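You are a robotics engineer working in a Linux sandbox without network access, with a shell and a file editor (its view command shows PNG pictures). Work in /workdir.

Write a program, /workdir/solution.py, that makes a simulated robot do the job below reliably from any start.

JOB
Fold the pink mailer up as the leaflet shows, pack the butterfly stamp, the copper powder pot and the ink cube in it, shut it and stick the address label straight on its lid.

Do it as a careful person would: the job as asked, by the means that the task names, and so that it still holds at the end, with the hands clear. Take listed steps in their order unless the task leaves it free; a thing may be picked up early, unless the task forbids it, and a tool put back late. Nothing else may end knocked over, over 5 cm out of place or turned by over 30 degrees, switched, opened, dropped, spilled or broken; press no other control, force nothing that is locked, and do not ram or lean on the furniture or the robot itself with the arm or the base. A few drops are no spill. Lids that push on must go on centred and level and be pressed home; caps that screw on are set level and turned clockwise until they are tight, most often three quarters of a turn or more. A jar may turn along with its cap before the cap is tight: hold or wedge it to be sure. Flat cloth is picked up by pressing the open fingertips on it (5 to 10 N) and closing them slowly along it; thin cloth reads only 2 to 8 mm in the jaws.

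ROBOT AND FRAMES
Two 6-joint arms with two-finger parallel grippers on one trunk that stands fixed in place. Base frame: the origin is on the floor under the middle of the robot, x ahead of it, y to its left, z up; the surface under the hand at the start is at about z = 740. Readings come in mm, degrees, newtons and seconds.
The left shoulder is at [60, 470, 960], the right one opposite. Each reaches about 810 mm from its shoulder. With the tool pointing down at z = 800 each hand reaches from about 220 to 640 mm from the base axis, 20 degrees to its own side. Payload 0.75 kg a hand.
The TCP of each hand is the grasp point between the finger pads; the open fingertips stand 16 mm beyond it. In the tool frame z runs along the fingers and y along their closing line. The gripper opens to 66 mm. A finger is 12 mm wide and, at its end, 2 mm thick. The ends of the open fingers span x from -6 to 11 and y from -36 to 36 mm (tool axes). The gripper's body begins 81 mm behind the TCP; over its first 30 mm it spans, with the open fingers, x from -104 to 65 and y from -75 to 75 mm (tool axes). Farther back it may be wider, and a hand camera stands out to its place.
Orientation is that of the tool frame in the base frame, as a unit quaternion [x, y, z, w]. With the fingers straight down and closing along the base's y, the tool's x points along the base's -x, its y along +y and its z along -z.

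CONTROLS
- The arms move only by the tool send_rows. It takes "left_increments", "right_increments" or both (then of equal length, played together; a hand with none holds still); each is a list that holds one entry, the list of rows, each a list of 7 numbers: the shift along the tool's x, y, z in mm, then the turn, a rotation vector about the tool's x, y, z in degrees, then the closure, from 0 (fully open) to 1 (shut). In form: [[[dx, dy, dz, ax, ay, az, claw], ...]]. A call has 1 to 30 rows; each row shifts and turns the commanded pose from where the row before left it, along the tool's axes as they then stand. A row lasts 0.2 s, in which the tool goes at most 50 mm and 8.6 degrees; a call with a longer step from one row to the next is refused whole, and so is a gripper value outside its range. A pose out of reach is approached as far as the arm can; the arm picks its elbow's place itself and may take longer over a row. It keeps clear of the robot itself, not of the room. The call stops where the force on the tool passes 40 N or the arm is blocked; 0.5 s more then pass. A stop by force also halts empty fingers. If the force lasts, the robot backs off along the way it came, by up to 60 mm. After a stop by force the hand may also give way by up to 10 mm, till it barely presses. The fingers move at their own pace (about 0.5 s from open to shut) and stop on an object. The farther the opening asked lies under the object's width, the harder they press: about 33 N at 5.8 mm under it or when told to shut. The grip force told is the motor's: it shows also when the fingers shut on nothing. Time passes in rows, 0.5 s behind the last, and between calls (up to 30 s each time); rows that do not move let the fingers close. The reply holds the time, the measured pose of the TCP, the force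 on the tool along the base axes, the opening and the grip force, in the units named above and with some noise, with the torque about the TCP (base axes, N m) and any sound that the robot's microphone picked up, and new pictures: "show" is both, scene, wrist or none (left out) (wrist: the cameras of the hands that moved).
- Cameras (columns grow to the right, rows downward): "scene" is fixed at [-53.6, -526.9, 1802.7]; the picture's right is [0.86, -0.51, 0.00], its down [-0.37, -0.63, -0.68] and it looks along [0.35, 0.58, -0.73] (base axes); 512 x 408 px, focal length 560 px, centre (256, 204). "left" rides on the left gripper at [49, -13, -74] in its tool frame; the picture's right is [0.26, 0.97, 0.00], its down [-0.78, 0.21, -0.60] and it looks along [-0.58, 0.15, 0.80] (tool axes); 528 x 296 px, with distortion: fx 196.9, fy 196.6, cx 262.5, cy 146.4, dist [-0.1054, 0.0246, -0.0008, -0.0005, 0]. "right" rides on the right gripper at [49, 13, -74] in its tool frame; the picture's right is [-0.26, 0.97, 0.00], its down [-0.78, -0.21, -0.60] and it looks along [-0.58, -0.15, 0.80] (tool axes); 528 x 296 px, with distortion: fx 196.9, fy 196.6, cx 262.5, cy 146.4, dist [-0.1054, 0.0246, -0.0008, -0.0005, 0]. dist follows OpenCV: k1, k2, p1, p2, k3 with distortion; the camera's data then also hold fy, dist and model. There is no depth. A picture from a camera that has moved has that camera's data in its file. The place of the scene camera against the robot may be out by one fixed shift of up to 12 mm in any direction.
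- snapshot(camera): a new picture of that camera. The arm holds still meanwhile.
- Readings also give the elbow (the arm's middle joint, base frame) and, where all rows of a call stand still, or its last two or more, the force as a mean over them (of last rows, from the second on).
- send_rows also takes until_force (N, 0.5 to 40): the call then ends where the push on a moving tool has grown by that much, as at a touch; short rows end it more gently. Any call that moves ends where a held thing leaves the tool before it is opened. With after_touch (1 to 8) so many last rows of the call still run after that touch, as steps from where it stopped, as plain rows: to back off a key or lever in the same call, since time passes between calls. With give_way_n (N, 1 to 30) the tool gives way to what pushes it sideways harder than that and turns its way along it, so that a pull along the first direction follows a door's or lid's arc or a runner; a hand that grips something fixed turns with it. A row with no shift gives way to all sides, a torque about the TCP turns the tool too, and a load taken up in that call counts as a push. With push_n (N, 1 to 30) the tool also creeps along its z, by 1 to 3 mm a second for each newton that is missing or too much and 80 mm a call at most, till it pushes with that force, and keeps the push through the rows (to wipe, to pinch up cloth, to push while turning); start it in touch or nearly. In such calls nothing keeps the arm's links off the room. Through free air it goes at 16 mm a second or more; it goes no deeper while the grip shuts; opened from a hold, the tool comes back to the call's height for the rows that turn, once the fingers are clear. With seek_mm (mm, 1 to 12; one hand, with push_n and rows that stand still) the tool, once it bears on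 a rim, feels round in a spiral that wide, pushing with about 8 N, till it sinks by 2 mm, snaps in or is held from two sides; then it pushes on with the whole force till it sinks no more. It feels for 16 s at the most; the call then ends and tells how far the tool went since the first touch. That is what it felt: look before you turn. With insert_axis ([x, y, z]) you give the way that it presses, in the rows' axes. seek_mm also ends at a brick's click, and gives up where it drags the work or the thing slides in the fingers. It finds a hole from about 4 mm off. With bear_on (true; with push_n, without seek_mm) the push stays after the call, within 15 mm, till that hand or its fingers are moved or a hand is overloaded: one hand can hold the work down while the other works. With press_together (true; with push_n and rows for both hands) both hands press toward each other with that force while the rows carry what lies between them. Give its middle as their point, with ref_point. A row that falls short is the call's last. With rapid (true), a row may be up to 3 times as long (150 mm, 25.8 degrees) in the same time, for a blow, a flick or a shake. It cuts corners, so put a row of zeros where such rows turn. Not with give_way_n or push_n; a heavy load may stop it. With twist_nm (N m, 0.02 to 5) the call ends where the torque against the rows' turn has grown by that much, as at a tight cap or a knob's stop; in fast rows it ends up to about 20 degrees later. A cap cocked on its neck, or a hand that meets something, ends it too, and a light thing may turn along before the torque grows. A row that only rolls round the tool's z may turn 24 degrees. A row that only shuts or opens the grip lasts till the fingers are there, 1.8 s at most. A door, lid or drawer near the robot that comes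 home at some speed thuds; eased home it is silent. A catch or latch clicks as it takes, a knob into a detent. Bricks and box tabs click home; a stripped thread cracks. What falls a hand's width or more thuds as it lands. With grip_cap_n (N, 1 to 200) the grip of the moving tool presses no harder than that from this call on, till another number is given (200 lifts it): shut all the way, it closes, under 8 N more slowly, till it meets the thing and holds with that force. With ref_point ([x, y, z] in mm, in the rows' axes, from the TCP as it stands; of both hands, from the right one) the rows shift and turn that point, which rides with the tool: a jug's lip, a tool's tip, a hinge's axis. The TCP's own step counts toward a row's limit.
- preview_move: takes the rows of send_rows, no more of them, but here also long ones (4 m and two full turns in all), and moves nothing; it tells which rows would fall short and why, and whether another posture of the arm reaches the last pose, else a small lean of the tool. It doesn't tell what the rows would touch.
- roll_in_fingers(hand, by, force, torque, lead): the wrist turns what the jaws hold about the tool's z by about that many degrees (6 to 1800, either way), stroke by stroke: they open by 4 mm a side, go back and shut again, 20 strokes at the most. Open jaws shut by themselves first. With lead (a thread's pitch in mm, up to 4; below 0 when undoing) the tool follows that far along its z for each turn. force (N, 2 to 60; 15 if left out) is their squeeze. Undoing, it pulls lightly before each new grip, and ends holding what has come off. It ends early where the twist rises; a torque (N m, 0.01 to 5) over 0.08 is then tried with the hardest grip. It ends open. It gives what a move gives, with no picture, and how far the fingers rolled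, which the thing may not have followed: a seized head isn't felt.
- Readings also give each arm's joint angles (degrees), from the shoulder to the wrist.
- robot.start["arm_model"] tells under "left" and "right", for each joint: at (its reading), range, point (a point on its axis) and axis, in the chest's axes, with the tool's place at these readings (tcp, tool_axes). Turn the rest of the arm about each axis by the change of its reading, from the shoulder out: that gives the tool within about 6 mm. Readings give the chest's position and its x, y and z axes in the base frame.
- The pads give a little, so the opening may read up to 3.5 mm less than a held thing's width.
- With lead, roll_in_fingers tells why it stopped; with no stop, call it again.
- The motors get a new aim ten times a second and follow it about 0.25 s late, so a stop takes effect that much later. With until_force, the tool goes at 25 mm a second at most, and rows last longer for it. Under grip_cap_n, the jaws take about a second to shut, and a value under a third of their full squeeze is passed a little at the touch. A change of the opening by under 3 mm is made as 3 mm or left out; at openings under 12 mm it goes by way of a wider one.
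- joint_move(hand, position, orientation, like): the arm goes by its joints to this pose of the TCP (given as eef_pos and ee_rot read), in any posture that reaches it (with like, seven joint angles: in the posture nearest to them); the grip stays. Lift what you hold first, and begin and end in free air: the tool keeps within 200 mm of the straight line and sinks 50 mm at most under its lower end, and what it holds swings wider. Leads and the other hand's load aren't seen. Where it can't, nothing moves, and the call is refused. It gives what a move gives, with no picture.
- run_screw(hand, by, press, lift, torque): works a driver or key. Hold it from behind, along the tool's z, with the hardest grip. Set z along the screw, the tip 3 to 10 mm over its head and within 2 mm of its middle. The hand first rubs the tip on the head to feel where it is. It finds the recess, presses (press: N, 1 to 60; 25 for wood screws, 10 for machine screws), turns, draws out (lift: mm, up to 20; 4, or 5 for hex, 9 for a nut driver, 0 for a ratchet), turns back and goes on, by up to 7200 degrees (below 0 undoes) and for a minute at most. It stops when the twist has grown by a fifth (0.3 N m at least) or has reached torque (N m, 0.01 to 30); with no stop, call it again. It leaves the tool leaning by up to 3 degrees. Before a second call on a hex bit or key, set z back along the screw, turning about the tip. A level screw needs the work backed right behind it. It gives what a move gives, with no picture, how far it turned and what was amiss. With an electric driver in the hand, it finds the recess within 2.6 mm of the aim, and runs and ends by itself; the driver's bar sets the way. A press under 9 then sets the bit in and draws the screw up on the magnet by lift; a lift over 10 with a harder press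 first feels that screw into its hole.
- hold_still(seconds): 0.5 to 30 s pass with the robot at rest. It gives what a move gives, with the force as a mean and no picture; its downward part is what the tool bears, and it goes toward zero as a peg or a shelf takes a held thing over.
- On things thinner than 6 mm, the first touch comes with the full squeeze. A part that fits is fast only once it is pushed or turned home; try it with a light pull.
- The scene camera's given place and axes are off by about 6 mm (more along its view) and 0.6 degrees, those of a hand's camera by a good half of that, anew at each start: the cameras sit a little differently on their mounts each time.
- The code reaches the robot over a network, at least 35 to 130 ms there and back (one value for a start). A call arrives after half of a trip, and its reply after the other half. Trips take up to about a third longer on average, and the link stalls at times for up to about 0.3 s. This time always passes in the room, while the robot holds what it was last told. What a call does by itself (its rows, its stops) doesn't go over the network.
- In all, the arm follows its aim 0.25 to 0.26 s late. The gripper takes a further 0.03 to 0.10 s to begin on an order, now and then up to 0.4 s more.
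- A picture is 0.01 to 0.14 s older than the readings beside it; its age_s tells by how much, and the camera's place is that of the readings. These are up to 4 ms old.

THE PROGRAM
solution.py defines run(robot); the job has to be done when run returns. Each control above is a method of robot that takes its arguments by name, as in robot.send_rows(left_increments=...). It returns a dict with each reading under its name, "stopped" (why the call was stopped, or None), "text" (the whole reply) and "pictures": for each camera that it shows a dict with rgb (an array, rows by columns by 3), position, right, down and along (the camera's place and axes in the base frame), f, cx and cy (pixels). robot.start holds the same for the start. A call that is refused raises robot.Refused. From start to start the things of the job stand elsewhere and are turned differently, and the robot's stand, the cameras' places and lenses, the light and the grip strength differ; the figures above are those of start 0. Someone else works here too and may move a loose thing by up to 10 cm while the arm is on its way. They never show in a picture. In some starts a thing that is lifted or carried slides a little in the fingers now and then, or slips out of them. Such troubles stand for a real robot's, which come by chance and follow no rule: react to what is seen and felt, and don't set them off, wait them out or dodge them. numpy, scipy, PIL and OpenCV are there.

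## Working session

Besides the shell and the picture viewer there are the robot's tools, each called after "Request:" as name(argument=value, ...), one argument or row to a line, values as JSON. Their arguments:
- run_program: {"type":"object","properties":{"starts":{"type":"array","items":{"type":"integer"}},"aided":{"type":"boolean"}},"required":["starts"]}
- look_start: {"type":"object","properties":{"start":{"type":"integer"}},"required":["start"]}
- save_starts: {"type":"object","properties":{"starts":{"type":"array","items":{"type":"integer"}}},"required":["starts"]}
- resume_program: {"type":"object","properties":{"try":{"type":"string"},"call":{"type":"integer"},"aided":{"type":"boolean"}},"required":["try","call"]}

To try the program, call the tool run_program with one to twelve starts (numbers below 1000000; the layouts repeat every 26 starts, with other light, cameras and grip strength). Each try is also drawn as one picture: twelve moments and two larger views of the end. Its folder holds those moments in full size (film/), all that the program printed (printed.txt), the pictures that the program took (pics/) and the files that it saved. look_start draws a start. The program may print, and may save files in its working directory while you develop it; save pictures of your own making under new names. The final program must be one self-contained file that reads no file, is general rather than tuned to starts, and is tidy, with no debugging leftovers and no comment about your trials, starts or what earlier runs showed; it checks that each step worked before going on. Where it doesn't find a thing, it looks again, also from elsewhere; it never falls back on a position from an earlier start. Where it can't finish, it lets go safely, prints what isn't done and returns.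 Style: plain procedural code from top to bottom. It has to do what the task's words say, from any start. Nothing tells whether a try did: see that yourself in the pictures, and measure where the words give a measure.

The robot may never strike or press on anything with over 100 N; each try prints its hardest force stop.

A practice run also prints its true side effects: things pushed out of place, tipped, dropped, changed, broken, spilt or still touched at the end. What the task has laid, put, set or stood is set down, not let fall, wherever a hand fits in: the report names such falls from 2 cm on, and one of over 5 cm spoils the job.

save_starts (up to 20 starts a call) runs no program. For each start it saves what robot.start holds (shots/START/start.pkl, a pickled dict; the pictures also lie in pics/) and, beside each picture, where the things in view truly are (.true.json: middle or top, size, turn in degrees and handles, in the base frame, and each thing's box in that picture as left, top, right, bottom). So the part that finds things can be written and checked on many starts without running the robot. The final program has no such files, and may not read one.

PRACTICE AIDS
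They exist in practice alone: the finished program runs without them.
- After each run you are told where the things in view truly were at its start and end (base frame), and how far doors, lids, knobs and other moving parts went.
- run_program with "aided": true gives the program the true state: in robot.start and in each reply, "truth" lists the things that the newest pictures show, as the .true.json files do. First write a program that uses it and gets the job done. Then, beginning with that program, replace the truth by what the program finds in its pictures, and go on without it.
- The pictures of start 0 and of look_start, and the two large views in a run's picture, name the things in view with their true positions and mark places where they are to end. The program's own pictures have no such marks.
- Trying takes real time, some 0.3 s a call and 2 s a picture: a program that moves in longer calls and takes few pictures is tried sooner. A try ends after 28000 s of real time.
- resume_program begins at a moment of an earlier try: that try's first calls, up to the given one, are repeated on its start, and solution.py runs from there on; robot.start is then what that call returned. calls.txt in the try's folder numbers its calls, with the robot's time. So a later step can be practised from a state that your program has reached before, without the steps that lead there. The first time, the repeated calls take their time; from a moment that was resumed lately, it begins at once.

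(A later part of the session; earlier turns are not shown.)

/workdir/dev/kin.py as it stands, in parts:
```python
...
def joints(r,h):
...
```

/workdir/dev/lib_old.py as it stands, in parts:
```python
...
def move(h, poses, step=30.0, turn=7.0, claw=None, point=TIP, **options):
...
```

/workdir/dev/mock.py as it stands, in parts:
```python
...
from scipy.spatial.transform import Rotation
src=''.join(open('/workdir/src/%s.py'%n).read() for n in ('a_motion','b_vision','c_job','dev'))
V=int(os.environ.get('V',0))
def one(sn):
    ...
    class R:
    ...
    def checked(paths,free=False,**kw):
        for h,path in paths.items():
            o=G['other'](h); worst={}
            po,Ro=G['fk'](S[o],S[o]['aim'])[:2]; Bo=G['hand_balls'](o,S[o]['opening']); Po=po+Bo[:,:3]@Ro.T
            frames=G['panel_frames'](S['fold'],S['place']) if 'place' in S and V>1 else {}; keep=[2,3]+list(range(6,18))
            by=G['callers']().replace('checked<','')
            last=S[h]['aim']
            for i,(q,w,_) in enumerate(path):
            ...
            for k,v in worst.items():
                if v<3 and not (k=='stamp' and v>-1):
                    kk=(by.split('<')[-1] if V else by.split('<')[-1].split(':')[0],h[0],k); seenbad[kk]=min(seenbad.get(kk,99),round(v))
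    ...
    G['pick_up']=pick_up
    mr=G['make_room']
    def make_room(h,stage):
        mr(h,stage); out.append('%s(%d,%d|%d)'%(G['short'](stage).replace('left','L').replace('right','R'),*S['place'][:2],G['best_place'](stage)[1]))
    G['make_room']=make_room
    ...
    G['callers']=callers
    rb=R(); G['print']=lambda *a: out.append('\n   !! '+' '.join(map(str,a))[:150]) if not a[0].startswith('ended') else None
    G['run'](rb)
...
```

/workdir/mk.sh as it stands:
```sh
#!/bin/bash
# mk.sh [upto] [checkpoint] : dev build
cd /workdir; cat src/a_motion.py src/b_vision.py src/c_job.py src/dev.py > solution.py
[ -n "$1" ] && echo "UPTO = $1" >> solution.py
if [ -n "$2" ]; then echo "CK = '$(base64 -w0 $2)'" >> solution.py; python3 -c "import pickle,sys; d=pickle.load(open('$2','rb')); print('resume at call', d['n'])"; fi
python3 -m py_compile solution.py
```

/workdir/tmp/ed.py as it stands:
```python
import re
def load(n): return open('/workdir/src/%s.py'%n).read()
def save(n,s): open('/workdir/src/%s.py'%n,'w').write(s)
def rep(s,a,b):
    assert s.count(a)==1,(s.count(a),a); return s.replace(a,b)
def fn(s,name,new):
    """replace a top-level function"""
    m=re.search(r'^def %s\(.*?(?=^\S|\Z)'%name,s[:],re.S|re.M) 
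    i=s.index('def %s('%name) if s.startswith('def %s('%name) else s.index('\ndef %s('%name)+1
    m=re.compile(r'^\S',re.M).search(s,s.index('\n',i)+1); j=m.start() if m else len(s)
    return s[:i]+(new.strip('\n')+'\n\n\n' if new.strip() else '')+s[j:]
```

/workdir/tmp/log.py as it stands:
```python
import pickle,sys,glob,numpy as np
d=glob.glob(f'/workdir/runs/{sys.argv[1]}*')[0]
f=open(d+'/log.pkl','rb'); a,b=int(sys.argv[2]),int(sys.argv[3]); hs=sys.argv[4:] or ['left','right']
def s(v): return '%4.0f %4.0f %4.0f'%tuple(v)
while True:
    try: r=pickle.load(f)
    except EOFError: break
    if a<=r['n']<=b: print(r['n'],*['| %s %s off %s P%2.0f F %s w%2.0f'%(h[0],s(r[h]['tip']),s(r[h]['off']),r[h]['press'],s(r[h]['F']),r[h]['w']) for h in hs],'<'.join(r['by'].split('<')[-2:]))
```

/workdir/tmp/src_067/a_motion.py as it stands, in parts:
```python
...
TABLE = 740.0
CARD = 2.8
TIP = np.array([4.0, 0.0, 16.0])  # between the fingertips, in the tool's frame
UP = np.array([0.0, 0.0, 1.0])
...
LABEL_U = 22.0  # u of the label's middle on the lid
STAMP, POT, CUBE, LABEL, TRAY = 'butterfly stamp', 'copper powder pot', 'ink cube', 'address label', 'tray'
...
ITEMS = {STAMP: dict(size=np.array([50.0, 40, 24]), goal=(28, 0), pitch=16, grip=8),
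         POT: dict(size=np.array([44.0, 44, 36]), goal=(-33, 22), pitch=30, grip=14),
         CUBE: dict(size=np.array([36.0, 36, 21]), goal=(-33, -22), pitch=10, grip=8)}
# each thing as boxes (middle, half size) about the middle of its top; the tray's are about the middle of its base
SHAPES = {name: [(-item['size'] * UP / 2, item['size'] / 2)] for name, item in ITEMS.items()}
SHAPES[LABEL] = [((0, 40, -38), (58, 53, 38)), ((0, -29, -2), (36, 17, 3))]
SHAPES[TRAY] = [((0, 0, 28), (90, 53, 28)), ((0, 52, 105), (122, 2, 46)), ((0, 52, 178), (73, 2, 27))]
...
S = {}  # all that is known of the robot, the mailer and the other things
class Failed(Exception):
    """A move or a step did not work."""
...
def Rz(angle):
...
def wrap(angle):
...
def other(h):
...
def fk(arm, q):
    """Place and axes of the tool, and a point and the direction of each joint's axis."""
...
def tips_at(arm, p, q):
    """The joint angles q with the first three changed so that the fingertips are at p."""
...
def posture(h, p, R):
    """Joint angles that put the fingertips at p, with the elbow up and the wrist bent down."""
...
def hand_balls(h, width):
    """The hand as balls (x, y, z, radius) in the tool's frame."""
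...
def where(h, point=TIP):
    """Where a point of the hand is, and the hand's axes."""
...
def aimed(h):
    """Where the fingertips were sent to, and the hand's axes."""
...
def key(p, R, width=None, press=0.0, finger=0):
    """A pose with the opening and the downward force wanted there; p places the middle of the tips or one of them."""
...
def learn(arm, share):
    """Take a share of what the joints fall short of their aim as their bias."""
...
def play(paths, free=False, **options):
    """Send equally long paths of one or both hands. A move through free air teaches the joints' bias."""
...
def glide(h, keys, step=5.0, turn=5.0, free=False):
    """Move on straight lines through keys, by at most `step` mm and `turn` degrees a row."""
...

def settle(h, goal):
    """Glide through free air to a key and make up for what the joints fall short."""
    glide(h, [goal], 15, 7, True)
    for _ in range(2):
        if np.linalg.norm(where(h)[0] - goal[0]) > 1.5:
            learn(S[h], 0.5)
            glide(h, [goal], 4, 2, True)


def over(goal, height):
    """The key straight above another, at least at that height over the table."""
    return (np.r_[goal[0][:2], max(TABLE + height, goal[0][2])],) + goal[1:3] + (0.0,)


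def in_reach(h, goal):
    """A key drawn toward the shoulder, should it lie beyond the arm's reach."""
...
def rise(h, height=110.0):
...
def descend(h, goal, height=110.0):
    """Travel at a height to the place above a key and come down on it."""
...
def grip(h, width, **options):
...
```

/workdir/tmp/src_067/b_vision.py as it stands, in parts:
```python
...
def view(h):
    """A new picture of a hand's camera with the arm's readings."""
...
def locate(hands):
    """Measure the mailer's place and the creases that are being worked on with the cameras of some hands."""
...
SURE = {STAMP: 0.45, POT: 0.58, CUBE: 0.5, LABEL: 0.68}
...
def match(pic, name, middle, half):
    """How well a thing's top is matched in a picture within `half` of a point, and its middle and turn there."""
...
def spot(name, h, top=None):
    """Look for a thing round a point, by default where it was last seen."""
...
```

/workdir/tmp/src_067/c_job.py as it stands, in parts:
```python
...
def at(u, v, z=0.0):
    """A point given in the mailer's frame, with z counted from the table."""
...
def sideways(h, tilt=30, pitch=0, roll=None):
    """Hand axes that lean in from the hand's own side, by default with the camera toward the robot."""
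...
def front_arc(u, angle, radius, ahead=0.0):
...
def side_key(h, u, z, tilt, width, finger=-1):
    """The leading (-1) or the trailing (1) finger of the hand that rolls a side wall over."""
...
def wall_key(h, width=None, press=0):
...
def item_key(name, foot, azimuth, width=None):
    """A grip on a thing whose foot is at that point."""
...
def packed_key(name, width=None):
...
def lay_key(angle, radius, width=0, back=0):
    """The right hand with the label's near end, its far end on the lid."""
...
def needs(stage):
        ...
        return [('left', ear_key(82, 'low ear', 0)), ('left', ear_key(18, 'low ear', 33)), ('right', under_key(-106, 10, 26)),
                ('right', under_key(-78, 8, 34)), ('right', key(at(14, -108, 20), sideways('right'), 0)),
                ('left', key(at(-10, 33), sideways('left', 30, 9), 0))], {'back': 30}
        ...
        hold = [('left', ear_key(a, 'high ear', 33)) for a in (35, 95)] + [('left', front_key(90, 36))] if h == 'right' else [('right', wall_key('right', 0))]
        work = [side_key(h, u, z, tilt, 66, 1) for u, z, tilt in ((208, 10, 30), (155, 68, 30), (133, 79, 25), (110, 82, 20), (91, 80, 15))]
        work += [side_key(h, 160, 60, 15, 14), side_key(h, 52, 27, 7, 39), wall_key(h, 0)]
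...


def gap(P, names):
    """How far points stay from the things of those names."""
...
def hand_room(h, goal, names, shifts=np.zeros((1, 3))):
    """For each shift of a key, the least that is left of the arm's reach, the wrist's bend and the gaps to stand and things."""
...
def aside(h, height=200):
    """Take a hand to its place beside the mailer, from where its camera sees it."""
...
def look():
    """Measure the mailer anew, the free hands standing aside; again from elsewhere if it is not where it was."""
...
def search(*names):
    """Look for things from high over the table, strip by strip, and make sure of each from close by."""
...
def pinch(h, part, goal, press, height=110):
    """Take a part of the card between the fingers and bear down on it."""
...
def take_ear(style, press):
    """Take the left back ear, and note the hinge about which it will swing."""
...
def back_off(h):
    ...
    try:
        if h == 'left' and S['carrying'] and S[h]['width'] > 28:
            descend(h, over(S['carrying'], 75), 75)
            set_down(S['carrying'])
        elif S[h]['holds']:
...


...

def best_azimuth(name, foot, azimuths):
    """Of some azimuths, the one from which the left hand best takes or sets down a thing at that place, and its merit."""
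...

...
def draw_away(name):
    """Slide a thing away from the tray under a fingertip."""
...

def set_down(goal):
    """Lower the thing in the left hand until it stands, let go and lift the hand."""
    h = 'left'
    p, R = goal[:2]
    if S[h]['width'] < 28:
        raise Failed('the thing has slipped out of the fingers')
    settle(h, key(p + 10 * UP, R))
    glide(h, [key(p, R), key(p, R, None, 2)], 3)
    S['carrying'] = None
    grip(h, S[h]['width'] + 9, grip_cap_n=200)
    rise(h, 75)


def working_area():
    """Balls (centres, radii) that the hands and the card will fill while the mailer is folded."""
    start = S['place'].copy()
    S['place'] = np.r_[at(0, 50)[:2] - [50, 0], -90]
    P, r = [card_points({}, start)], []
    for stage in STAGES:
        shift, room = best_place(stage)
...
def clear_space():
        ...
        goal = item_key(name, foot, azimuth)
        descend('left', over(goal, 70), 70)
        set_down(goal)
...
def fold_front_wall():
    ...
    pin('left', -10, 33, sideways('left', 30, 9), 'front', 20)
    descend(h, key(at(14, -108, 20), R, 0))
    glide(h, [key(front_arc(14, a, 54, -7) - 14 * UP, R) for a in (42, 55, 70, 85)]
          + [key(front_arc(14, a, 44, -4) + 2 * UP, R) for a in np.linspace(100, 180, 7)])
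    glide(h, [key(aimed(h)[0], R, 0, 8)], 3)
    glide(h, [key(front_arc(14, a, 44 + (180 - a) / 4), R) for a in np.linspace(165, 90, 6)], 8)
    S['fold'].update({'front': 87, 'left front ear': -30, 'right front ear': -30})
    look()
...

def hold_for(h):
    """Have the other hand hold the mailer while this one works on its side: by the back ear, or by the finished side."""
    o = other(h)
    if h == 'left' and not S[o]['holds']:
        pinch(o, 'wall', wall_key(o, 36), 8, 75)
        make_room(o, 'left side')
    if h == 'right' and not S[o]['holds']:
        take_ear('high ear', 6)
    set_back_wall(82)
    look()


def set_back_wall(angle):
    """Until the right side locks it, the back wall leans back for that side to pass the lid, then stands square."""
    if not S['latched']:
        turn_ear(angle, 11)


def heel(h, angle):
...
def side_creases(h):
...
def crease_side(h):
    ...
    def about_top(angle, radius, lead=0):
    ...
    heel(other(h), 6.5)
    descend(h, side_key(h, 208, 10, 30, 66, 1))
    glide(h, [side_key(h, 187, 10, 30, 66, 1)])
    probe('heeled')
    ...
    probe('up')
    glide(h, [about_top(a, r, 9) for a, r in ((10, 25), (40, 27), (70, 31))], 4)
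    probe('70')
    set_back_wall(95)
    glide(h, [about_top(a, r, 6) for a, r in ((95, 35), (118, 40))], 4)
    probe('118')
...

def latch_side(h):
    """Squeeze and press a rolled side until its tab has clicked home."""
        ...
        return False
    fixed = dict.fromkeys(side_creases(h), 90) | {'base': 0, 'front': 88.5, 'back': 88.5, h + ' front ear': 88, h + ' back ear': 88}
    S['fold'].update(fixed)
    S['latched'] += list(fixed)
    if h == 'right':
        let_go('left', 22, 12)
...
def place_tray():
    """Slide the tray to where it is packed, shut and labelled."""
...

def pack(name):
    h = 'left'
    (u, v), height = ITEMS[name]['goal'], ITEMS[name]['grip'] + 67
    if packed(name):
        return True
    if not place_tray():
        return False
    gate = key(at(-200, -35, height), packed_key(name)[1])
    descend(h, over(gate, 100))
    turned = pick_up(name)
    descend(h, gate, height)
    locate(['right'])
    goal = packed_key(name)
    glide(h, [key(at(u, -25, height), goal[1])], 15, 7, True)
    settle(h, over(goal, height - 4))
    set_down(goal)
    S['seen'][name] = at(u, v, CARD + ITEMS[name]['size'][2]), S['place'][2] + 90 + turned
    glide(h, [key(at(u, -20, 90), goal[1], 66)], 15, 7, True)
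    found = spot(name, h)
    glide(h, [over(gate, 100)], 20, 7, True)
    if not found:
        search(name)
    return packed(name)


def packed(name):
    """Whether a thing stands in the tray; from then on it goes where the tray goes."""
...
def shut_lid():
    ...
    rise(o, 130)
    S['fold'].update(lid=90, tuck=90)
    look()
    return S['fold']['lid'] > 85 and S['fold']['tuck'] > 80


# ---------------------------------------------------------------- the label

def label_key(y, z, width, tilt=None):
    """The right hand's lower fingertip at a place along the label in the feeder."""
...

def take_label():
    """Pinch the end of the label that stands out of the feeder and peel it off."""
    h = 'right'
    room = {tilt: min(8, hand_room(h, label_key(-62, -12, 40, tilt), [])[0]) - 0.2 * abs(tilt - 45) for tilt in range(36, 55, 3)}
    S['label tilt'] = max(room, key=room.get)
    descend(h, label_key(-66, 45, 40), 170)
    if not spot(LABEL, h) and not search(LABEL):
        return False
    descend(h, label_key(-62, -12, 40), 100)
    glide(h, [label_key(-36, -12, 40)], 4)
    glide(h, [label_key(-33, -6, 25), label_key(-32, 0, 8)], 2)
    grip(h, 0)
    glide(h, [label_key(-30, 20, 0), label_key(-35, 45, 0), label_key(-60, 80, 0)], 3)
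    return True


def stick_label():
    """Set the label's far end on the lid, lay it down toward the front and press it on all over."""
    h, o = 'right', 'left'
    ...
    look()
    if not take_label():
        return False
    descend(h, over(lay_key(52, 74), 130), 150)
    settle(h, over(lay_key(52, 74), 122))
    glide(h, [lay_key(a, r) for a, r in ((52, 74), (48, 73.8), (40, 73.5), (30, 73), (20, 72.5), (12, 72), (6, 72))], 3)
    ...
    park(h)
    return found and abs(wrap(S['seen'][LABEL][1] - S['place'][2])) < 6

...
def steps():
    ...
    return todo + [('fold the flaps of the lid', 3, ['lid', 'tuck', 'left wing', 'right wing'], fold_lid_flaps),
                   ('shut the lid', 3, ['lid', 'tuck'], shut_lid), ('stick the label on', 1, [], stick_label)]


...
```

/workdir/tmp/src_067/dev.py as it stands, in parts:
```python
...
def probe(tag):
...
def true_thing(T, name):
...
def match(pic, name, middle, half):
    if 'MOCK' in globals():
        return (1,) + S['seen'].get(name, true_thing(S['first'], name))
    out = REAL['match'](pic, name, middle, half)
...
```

```bash
cd /workdir && python3 tmp/log.py 067_start10 414 428 left; python3 tmp/log.py 067_start10 462 478 left
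```

```text
414 | l -199  -34   78 off    1    1    3 P 0 F   -3   -2    4 w39 descend<pack:1680
415 | l -199  -35   77 off    1    0    2 P 0 F   -5   -4    2 w39 descend<pack:1680
417 | l   26  -24   71 off   -1    1   -4 P 0 F  -17   -7    2 w39 glide<pack:1683
418 | l   27    2   66 off   -1   -0   -5 P 0 F  -17  -10   -0 w39 settle<pack:1684
419 | l   26    2   64 off   -2    0   -7 P 0 F   16    8   -4 w39 settle<pack:1684
420 | l   28    3   70 off    0    1   -1 P 0 F   13    8   -5 w39 settle<pack:1684
421 | l   29    3   26 off    1    1    5 P 0 F    0   -1    2 w39 set_down<pack:1685
422 | l   30    2   25 off    2   -0    4 P 0 F    2   -0    3 w39 set_down<pack:1685
423 | l   27    2   18 off   -1   -0   -2 P 0 F    4    0    6 w39 set_down<pack:1685
424 | l   29    4   18 off    1    2    7 P 2 F    8    3   16 w39 set_down<pack:1685
425 | l   25    2    6 off   -3   -1   -5 P 2 F   -2   -1    3 w48 set_down<pack:1685
426 | l   27    4   72 off   -1    2   -3 P 0 F   -1   -1   -5 w48 set_down<pack:1685
427 | l   29  -20   90 off    1    0   -0 P 0 F   17    9   -3 w66 glide<pack:1687
462 | l -265   79   14 off   -0    1   -0 P 0 F   -1   -2    3 w43 pick_up<pack:1679
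463 | l -267   78   79 off   -2    1   -2 P 0 F   -1   -1   -7 w43 descend<pack:1680
464 | l -200  -34   81 off   -0    1   -0 P 0 F    7    5   -4 w43 descend<pack:1680
465 | l -201  -36   80 off   -1   -1   -1 P 0 F    5    5   -5 w43 descend<pack:1680
467 | l  -33  -24   81 off    0    2    0 P 0 F  -11   -4    2 w43 glide<pack:1683
468 | l  -34   30   76 off   -1    1   -1 P 0 F  -11   -6    2 w43 settle<pack:1684
469 | l  -34   27   74 off   -1   -2   -3 P 0 F   12    6   -4 w43 settle<pack:1684
470 | l  -33   30   76 off   -0    2   -1 P 0 F    1   -0   -5 w43 settle<pack:1684
471 | l  -33   34   41 off    0    6   14 P 0 F  -13   -6   15 w43 set_down<pack:1685
472 | l  -30   35   41 off    3    7   14 P 0 F  -14   -7   21 w43 set_down<pack:1685
473 | l  -30   35   39 off    3    7   12 P 0 F   -3    2   25 w43 set_down<pack:1685
474 | l  -28   33   23 off    5    4    7 P 2 F    3    4   29 w41 set_down<pack:1685
475 | l  -34   26    5 off   -1   -3  -11 P 2 F    5    4   18 w51 set_down<pack:1685
476 | l  -39   19   40 off   -6   -9  -35 P 0 F   -1   -0   -6 w50 set_down<pack:1685
477 | l  -35  -22   83 off   -2   -2   -7 P 0 F   10    6   -4 w65 glide<pack:1687
```

```bash
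cd /workdir/tmp && cat > e68.py <<'E'
from ed import *
a=load('a_motion'); c=load('c_job')
a=rep(a,"goal=(-33, 22), pitch=30, grip=14)","goal=(-33, 21), pitch=30, grip=11)")
a=rep(a,"goal=(-33, -22), pitch=10","goal=(-28, -25), pitch=10")
a=rep(a,"SHAPES[LABEL] = [((0, 40, -38), (58, 53, 38)), ((0, -29, -2), (36, 17, 3))]","SHAPES[LABEL] = [((0, 40, -36), (63, 58, 40)), ((0, -29, -2), (36, 17, 3))]")
a=fn(a,'travel','''
def route(h, q0, goal):
    """Joint angles on the way from q0 to a key, the tips on the straight line, the wrist turning by its joints."""
    arm, (p, R) = S[h], goal[:2]
    q1, (tcp, R0) = posture(h, p, R), fk(arm, q0)[:2]
    p0, way = tcp + R0 @ TIP, []
    n = int(np.ceil(max(np.linalg.norm(p - p0) / 35, np.degrees(np.abs(q1 - q0).max()) / 7, 1)))
    for t in np.r_[np.arange(1, n), n - 0.45, n - 0.15, n - 0.04, n] / n:
        q = q0 + t * (q1 - q0)
        line = tips_at(arm, p0 + t * (p - p0), q)
        way.append(line if np.abs(line - q).max() < 0.6 and line[2] > np.radians(20) else q)
    return way


def travel(h, goal):
    """Go through free air to a key."""
    arm = S[h]
    width = arm['opening'] if goal[2] is None else goal[2]
    play({h: [(q - arm['zero'], width, 0.0) for q in route(h, arm['aim'] + arm['zero'], goal)]}, True)
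''')
a=fn(a,'settle','''
def settle(h, goal):
    """Glide through free air to a key and make up for what the joints fall short, unless something holds them up."""
    arm, bias = S[h], S[h]['bias']
    glide(h, [goal], 15, 7, True)
    for _ in range(2):
        miss = np.linalg.norm(where(h)[0] - goal[0])
        if miss < 1.5:
            return
        learn(arm, 0.5)
        glide(h, [goal], 4, 2, True)
        if np.linalg.norm(where(h)[0] - goal[0]) > max(0.75 * miss, 6):
            arm.update(aim=arm['aim'] + arm['bias'] - bias, bias=bias)
            return glide(h, [goal], 4, 2)
''')
save('a_motion',a)

# ---- folding
c=rep(c,"((208, 10, 30), (155, 68, 30)","((208, 14, 30), (155, 68, 30)")
c=rep(c,"""    descend(h, side_key(h, 208, 10, 30, 66, 1))
    glide(h, [side_key(h, 187, 10, 30, 66, 1)])""","""    descend(h, side_key(h, 208, 14, 30, 66, 1))
    glide(h, [side_key(h, 187, 12, 30, 66, 1)])""")
c=rep(c,"""    glide(h, [about_top(a, r, 9) for a, r in ((10, 25), (40, 27), (70, 31))], 4)
    probe('70')
    set_back_wall(95)
    glide(h, [about_top(a, r, 6) for a, r in ((95, 35), (118, 40))], 4)""","""    glide(h, [about_top(10, 25, 9), about_top(40, 27, 9), about_top(70, 31, 9), about_top(50, 31)], 4)
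    probe('70')
    set_back_wall(95)
    glide(h, [about_top(70, 31, 9), about_top(95, 35, 6), about_top(118, 40, 6)], 4)""")
c=fn(c,'hold_for','''
def hold_for(h):
    """Have the other hand hold the mailer while this one works on its side: by the back ear, or by the finished side."""
    o = other(h)
    for _ in range(3):
        if h == 'left' and not S[o]['holds']:
            pinch(o, 'wall', wall_key(o, 36), 8, 75)
            make_room(o, 'left side')
        if h == 'right' and not S[o]['holds']:
            take_ear('high ear', 6)
        set_back_wall(82)
        look()
        if S['fold']['back'] > 74:
            return
        aside(o)
        look()
    raise Failed('the back wall does not stand up')
''')
c=rep(c,"""    descend(h, key(at(14, -108, 20), R, 0))
    glide(h, [key(front_arc(14, a, 54, -7) - 14 * UP, R) for a in (42, 55, 70, 85)]
          + [key(front_arc(14, a, 44, -4) + 2 * UP, R) for a in np.linspace(100, 180, 7)])
    glide(h, [key(aimed(h)[0], R, 0, 8)], 3)
    glide(h, [key(front_arc(14, a, 44 + (180 - a) / 4), R) for a in np.linspace(165, 90, 6)], 8)
""","""    descend(h, key(at(28, -108, 20), R, 0))
    glide(h, [key(front_arc(28, a, 54, -7) - 14 * UP, R) for a in (42, 55, 70, 85)]
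          + [key(front_arc(28, a, 44, -4) + 2 * UP, R, 0, press)
             for a, press in ((100, 0), (113, 0), (127, 2), (140, 7), (150, 13), (160, 17), (170, 18))])
    probe('flat')
    glide(h, [key(front_arc(28, a, 44 + (180 - a) / 4), R) for a in np.linspace(150, 90, 5)], 8)
""")
c=rep(c,"('right', key(at(14, -108, 20), sideways('right'), 0))","('right', key(at(28, -108, 20), sideways('right'), 0))")
c=rep(c,"""    S['fold'].update(lid=90, tuck=90)
    look()
    return S['fold']['lid'] > 85 and S['fold']['tuck'] > 80""","""    S['fold'].update(lid=90, tuck=90)
    look()
    if min(S['fold']['lid'], S['fold']['tuck']) < 77:
        return False
    lock({'lid': 90, 'tuck': 90, 'left wing': 90, 'right wing': 90})
    return True""")
c=rep(c,"""    fixed = dict.fromkeys(side_creases(h), 90) | {'base': 0, 'front': 88.5, 'back': 88.5, h + ' front ear': 88, h + ' back ear': 88}
    S['fold'].update(fixed)
    S['latched'] += list(fixed)
""","""    lock(dict.fromkeys(side_creases(h), 90) | {'base': 0, 'front': 88.5, 'back': 88.5, h + ' front ear': 88, h + ' back ear': 88})
""")
c=rep(c,"def latch_side(h):",'''def lock(angles):
    """Note creases that can no longer move."""
    S['fold'].update(angles)
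    S['latched'] += list(angles)


def latch_side(h):''')

# ---- carrying
c=fn(c,'best_azimuth','''
def others(name):
    """What the left hand has to keep clear of while it deals with a thing."""
    return [n for n in S['seen'] if n != name] + [TRAY] * bool(S['latched'])


def best_azimuth(name, foot, azimuths):
    """Of some azimuths, the one from which the left hand best takes or sets down a thing at that place, and its merit."""
    d = foot - S['left']['point'][1]

    def merit(azimuth):
        aslant = wrap(azimuth - np.degrees(np.arctan2(d[1], d[0])))  # the wrist's roll ends where this is nought
        room = hand_room('left', item_key(name, foot, azimuth, 66), others(name), np.outer((0, 30, 60, 90), UP))
        return min(*room, abs(aslant) - 15, 10) - 0.02 * abs(aslant - 45)

    return max(((azimuth, merit(azimuth)) for azimuth in azimuths), key=lambda option: option[1])


def cross(name, goal):
    """Bring the left hand to a key on its way to a thing or with it, as low as the tray and the other things allow."""
    h, arm = 'left', S['left']
    here, balls = key(*aimed(h)), hand_balls(h, arm['opening'])
    if S['carrying']:
        balls = np.vstack([balls, [4, 0, 10, 32]])

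    def risk(height):
        ends = [in_reach(h, over(k, z))[:2] for k in (here, goal) for z in range(110, height, 20)]
        way = route(h, tips_at(arm, in_reach(h, over(here, height))[0], arm['aim'] + arm['zero']), in_reach(h, over(goal, height)))
        poses = [(p - R @ TIP, R) for p, R in ends] + [fk(arm, q)[:2] for q in way]
        room = (gap(np.array([p + balls[:, :3] @ R.T for p, R in poses]), others(name)) - balls[:, 3]).min(1)
        return np.sum(np.maximum(14 - room, 0) ** 2) + 0.5 * height

    descend(h, goal, min(range(50 if S['carrying'] else 90, 271, 20), key=risk))
''')
c=fn(c,'pick_up','''
def in_tray(name):
    u, v, _ = (S['seen'][name][0] - at(0, 0)) @ Rz(S['place'][2])
    return bool(S['latched']) and abs(u) < 66 and abs(v) < 40


def pick_up(name):
    """Take a thing from the table with the left hand and tell how it is turned against the hand's azimuth."""
    h = 'left'
    for _ in range(5):
        top, yaw = S['seen'][name]
        azimuth, merit = best_azimuth(name, np.r_[top[:2], TABLE], np.arange(-180, 180, 10) if name == POT else yaw + np.arange(4) * 90)
        if in_tray(name):
            break
        if merit < 0 and S['latched'] and gap(top, [TRAY]) < 95:
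            draw_away(name)
            continue
        cross(name, over(item_key(name, np.r_[top[:2], TABLE], azimuth, 66), 62))
        if not spot(name, h):
            if not search(name):
                break
        elif np.linalg.norm(S['seen'][name][0] - top) < 12:
            top, seen_yaw = S['seen'][name]
            azimuth += 0 if name == POT else (seen_yaw - azimuth + 45) % 90 - 45
            goal = item_key(name, np.r_[top[:2], TABLE], azimuth, 66)
            settle(h, over(goal, 45))
            settle(h, goal)
            grip(h, 0, grip_cap_n=20)
            if not 28 < S[h]['width'] < 54:
                raise Failed('the %s is not in the fingers' % name)
            S['carrying'] = name, goal
            return seen_yaw - azimuth
    raise Failed('the %s is not to be found on the table' % name)
''')
c=fn(c,'set_down','''
def set_down(goal):
    """Lower the thing in the left hand until it stands, let go and lift the hand."""
    h, (p, R) = 'left', goal[:2]
    if S[h]['width'] < 28:
        raise Failed('the thing has slipped out of the fingers')
    settle(h, key(p + 32 * UP, R))
    for z in (14, 6, 0, -5):
        glide(h, [key(p + z * UP, R)], 4)
        height = where(h)[0][2] - p[2]
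        if height > z + 5:
            break
    if height > 19:
        raise Failed('something lies where the thing is to stand')
    glide(h, [key(p + max(z, height - 3) * UP, R)], 2)
    S['carrying'] = None
    grip(h, S[h]['width'] + 9, grip_cap_n=200)
    rise(h, 75)
''')
c=rep(c,"""            descend(h, over(S['carrying'], 75), 75)
            set_down(S['carrying'])""","""            name, goal = S['carrying']
            rise(h, 95)
            cross(name, over(goal, 50))
            set_down(goal)""")
c=rep(c,"descend('left', over(goal, 70), 70)","cross(name, over(goal, 50))")
c=fn(c,'pack','''
def pack(name):
    """Carry a thing round to the left of the tray, in over its wall, and stand it in its place."""
    h = 'left'
    (u, v), height = ITEMS[name]['goal'], ITEMS[name]['grip'] + 84
    if not in_tray(name):
        if not place_tray():
            return False
        gate = key(at(-220, -45, height), packed_key(name)[1])
        descend(h, gate)
        turned = pick_up(name)
        cross(name, gate)
        locate(['right'])
        goal = packed_key(name)
        glide(h, [key(at(u, -25, height), goal[1]), over(goal, height - 10)], 15, 7, True)
        set_down(goal)
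        S['seen'][name] = at(u, v, CARD + ITEMS[name]['size'][2]), S['place'][2] + 90 + turned
        glide(h, [key(at(u, -20, 90), goal[1], 66)], 15, 7, True)
        found = spot(name, h)
        glide(h, [gate], 20, 7, True)
        locate(['right'])
        if not (found or search(name)) or not in_tray(name):
            return False
    del S['seen'][name]  # from now on it goes where the tray goes
    return True
''')
c=fn(c,'packed','')

# ---- label
c=fn(c,'take_label','''
def take_label():
    """Pinch the end of the label that stands out of the feeder and peel it off."""
    h = 'right'
    look()
    room = {tilt: min(8, hand_room(h, label_key(-62, -12, 40, tilt), [])[0]) - 0.2 * abs(tilt - 45) for tilt in range(36, 55, 3)}
    S['label tilt'] = max(room, key=room.get)
    descend(h, label_key(-66, 45, 40), 170)
    if not spot(LABEL, h):
        search(LABEL)
        return False
    descend(h, label_key(-62, -12, 40), 100)
    glide(h, [label_key(-36, -12, 40)], 4)
    glide(h, [label_key(-33, -6, 25), label_key(-32, 0, 8)], 2)
    grip(h, 0)
    glide(h, [label_key(-30, 20, 0), label_key(-35, 45, 0), label_key(-60, 80, 0)], 3)
    return match(view(h), LABEL, S['seen'][LABEL][0], 16)[0] < SURE[LABEL]
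''')
c=rep(c,"""    look()
    if not take_label():
        return False
    descend(h, over(lay_key(52, 74), 130), 150)""","""    descend(h, over(lay_key(52, 74), 130), 150)""")
c=rep(c,"""    return found and abs(wrap(S['seen'][LABEL][1] - S['place'][2])) < 6""","""    top, yaw = S['seen'][LABEL]
    return found and np.linalg.norm(top - at(LABEL_U, 0, 56)) < 16 and abs(wrap(yaw - S['place'][2])) < 6""")
c=rep(c,"""('shut the lid', 3, ['lid', 'tuck'], shut_lid), ('stick the label on', 1, [], stick_label)]""","""('shut the lid', 3, ['lid', 'tuck'], shut_lid),
                   ('take the label', 3, [], take_label), ('stick the label on', 1, [], stick_label)]""")
save('c_job',c)
E
python3 e68.py && cd .. && ./mk.sh && (python3 dev/mock.py 0 16 19 > tmp/m1.txt 2>&1 & python3 dev/mock.py 4 6 9 > tmp/m2.txt 2>&1; wait; cat tmp/m1.txt tmp/m2.txt)
```

```text
 0 L(325,115|16) R(325,115|16) B(325,115|15) F(390,120|6) F(390,120|6) Rear(395,135|12) Lear(385,115|1) Rside(395,145|13) Lside(350,-20|12) tray(385,50|0) 
   !! FAILED step 24 could not take the label at call 466: [385.  50. -90.] F=88 B=88 lid=90 tuck=90 Lfe=88 Lbe=88 Lout=90 Ltop=90 Lin=90 Lwing=90 Rfe=88 Rb calls 432 t 1079
      fold_front_ear l jump -35, crease_side r other 0, crease_side l other 3, take_label r q6 0
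16 MOVE stamp L(285,-89|17) R(285,-89|17) B(315,-15|1) F(395,0|9) F(395,0|9) Rear(400,0|16) Lear(400,0|20) Rside(405,55|14) Lside(405,-55|14) tray(405,5|14) 
   !! FAILED step 24 could not take the label at call 480: [405.   5. -90.] F=88 B=88 lid=90 tuck=90 Lfe=88 Lbe=88 Lout=90 Ltop=90 Lin=90 Lwing=90 Rfe=88 Rb calls 444 t 1080
      fold_back_wall r stand 2, crease_side r other 0, crease_side l other 3
19 L(303,123|15) R(303,123|15) B(315,125|3) F(395,115|10) F(395,115|10) Rear(395,115|15) Lear(395,95|10) Rside(385,150|12) Lside(345,-20|11) tray(385,25|8) 
   !! FAILED step 24 could not take the label at call 467: [385.  25. -90.] F=88 B=88 lid=90 tuck=90 Lfe=88 Lbe=88 Lout=90 Ltop=90 Lin=90 Lwing=90 Rfe=88 Rb calls 433 t 1070
      fold_front_ear l jump -13, crease_side r other 0, crease_side l other 3
 4 L(380,40|20) R(380,40|20) B(365,55|16) F(395,55|14) F(395,55|14) Rear(395,55|15) Lear(395,55|15) Rside(415,95|14) Lside(390,-40|13) tray(400,5|16) 
   !! FAILED step 24 could not take the label at call 463: [400.   5. -90.] F=88 B=88 lid=90 tuck=90 Lfe=88 Lbe=88 Lout=90 Ltop=90 Lin=90 Lwing=90 Rfe=88 Rb calls 429 t 1061
      crease_side r other 0, crease_side l other 3
 6 L(355,-20|21) R(355,-20|21) B(345,25|14) F(395,25|14) F(395,25|14) Rear(395,25|15) Lear(395,25|15) Rside(400,50|13) Lside(405,-55|14) tray(405,5|14) 
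   !! FAILED step 24 could not take the label at call 463: [405.   5. -90.] F=88 B=88 lid=90 tuck=90 Lfe=88 Lbe=88 Lout=90 Ltop=90 Lin=90 Lwing=90 Rfe=88 Rb calls 429 t 1054
      crease_side r other 0, crease_side l other 3
 9 MOVE stamp L(340,15|20) R(340,15|20) B(340,15|11) F(395,15|14) F(395,15|14) Rear(395,15|15) Lear(395,15|15) Rside(395,15|10) Lside(400,-50|13) tray(400,5|16) 
   !! FAILED step 24 could not take the label at call 479: [400.   5. -90.] F=88 B=88 lid=90 tuck=90 Lfe=88 Lbe=88 Lout=90 Ltop=90 Lin=90 Lwing=90 Rfe=88 Rb calls 443 t 1068
      crease_side r other 0, crease_side l other 3
```

```bash
cd /workdir && python3 - <<'E'
s=open('src/dev.py').read()
s=s.replace("return (1,) + S['seen'].get(name, true_thing(S['first'], name))","return (1 * (half > 20),) + S['seen'].get(name, true_thing(S['first'], name))")
open('src/dev.py','w').write(s)
s=open('dev/mock.py').read()
s=s.replace("    mr=G['make_room']\n","""    ds=G['descend']
    def descend(h,goal,height=110.0):
        if G['callers']().startswith('descend<cross'):
            out.append('%s%d/%d'%('c' if S['carrying'] else 'e',height,sys._getframe(1).f_locals['risk'](height)-0.5*height))
        return ds(h,goal,height)
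    G['descend']=descend
    mr=G['make_room']
""")
s=s.replace("""mr(h,stage); out.append(""","""mr(h,stage); (V or G['best_place'](stage)[1]<5) and out.append(""")
s=s.replace("""if v<3 and not""","""if v<(0 if k=='other' else 3) and not""")
s=s.replace("if not a[0].startswith('ended') else None","if not a[0].startswith(('ended','FAILED step 25')) else None")
open('dev/mock.py','w').write(s)
E
(V=1 python3 dev/mock.py 0 19 > tmp/m1.txt 2>&1 & python3 dev/mock.py 16 11 12 > tmp/m2.txt 2>&1; wait; cut -c1-900 tmp/m1.txt tmp/m2.txt)
```

```text
glide<fold_front_ear:1540 [[-72.0, 14.0, 122.0], [-71.0, 13.0, 121.0], [-70.0, 13.0, 119.0], [-69.0, 13.0, 117.0], [-68.0, 13.0, 115.0], [-67.0, 12.0, 113.0], [-67.0, 12.0, 112.0], [-66.0, 12.0, 111.0], [-65.0, 11.0, 109.0], [-64.0, 11.0, 106.0], [-62.0, 11.0, 104.0], [-59.0, 11.0, 101.0], [-51.0, 10.0, 91.0], [-42.0, 8.0, 81.0], [-34.0, 7.0, 71.0], [25.0, 12.0, 11.0], [36.0, 16.0, -0.0], [42.0, 20.0, -7.0], [46.0, 24.0, -10.0], [47.0, 27.0, -11.0], [45.0, 30.0, -8.0], [43.0, 32.0, -5.0], [42.0, 34.0, -3.0], [42.0, 36.0, -2.0], [41.0, 38.0, -0.0], [41.0, 40.0, 1.0], [41.0, 42.0, 2.0], [41.0, 42.0, 3.0], [42.0, 42.0, 3.0]]
 0 L(325,115|16) R(325,115|16) B(325,115|15) F(390,120|6) F(390,120|6) Rear(395,135|12) Lear(385,115|1) Rside(395,145|13) Lside(350,-20|12) tray(385,50|0) e90/0 c50/0 e90/0 c50/0 e90/0 c50/0 calls 436 t 1104
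      fold_front_ear:1540 l jump -35, take_label:1855 r q6 0, stick_label:1868 r stand 3, stick_label:1869 r stand 3
glide<fold_front_ear:1540 [[-62.0, 15.0, 113.0], [-62.0, 15.0, 112.0], [-61.0, 14.0, 110.0], [-60.0, 14.0, 108.0], [-58.0, 14.0, 106.0], [-58.0, 14.0, 104.0], [-57.0, 14.0, 103.0], [-56.0, 13.0, 102.0], [-55.0, 13.0, 100.0], [-54.0, 13.0, 98.0], [-52.0, 13.0, 95.0], [-50.0, 13.0, 93.0], [-43.0, 12.0, 84.0], [-34.0, 11.0, 74.0], [3.0, 12.0, 36.0], [20.0, 14.0, 18.0], [31.0, 17.0, 7.0], [38.0, 21.0, -0.0], [42.0, 25.0, -4.0], [44.0, 28.0, -6.0], [42.0, 31.0, -3.0], [41.0, 34.0, -1.0], [40.0, 36.0, 1.0], [40.0, 38.0, 2.0], [40.0, 40.0, 4.0], [40.0, 41.0, 5.0], [40.0, 43.0, 6.0], [40.0, 43.0, 6.0], [40.0, 43.0, 7.0]]
19 L(303,123|15) R(303,123|15) B(315,125|3) F(395,115|10) F(395,115|10) Rear(395,115|15) Lear(395,95|10) Rside(385,150|12) Lside(345,-20|11) tray(385,25|8) e90/0 c50/0 e90/0 c50/0 e90/0 c50/0 calls 438 t 1106
      fold_front_ear:1540 l jump -13, stick_label:1868 r stand 3, stick_label:1869 r stand 3
16 MOVE stamp e90/0 c50/0 B(315,-15|1) e150/0 c70/0 e90/0 c50/0 e90/0 c50/0 calls 449 t 1116
      fold_back_wall r stand 2
11 e90/0 c50/0 e90/0 c50/0 e90/0 c50/0 calls 435 t 1108
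12 e90/0 c70/0 e90/0 c50/0 e90/0 c50/0 calls 436 t 1109
```

```bash
cd /workdir && (python3 dev/mock.py 1 2 3 5 7 8 10 13 14 > tmp/m1.txt 2>&1 & python3 dev/mock.py 15 17 18 20 21 22 23 24 25 > tmp/m2.txt 2>&1; wait; cut -c1-300 tmp/m1.txt tmp/m2.txt)
```

```text
 1 e90/0 c50/0 e90/0 c50/0 e90/0 c50/0 calls 436 t 1097
 2 e90/0 c50/0 e90/0 c50/0 e90/0 c50/0 calls 436 t 1093
 3 e90/0 c50/0 e90/0 c50/0 e90/0 c50/0 calls 433 t 1089
      fold_front_ear l jump 2
 5 e90/0 c70/0 e90/0 c50/0 e90/0 c50/0 calls 422 t 1050
 7 
   !! step 4 (turn the blank) took 6 tries B(315,-5|2) e90/0 c50/0 e90/0 c50/0 e90/0 c50/0 calls 476 t 1241
      fold_back_wall r stand 2
 8 MOVE stamp e90/0 c50/0 B(315,-30|2) e110/0 c50/0 e90/0 c50/0 e90/0 c50/0 calls 447 t 1113
10 e90/0 c70/0 e90/0 c50/0 e90/0 c50/0 calls 427 t 1070
13 e90/0 c50/0 e90/0 c70/0 e90/0 c50/0 calls 432 t 1088
14 e90/0 c50/0 e90/0 c50/0 e90/0 c50/0 calls 431 t 1081
15 
   !! step 4 (turn the blank) took 7 tries B(315,40|3) e90/0 c50/0 e90/0 c50/0 e90/0 c50/0 calls 486 t 1283
      pack l leaflet -16
17 e90/0 c50/0 e90/0 c50/0 e90/0 c50/0 calls 434 t 1102
18 e90/0 c50/0 e90/0 c50/0 e90/0 c50/0 calls 432 t 1090
20 e130/0 c90/0 e90/0 c50/0 e170/0 c110/0 calls 439 t 1116
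21 e90/0 c70/0 e90/0 c50/0 e90/0 c50/0 calls 434 t 1106
22 e90/0 c50/0 e90/0 c50/0 e90/0 c50/0 calls 434 t 1093
23 MOVE stamp e90/0 c50/0 e90/0 c50/0 e90/0 c50/0 e90/0 c50/0 calls 452 t 1130
24 e90/0 c50/0 e90/0 c50/0 e90/0 c50/0 calls 431 t 1084
      fold_front_ear l jump 3
25 e90/0 c50/0 e90/0 c50/0 e90/0 c50/0 calls 432 t 1088
```

```bash
cd /workdir && ./mk.sh
```

```text
(no output)
```

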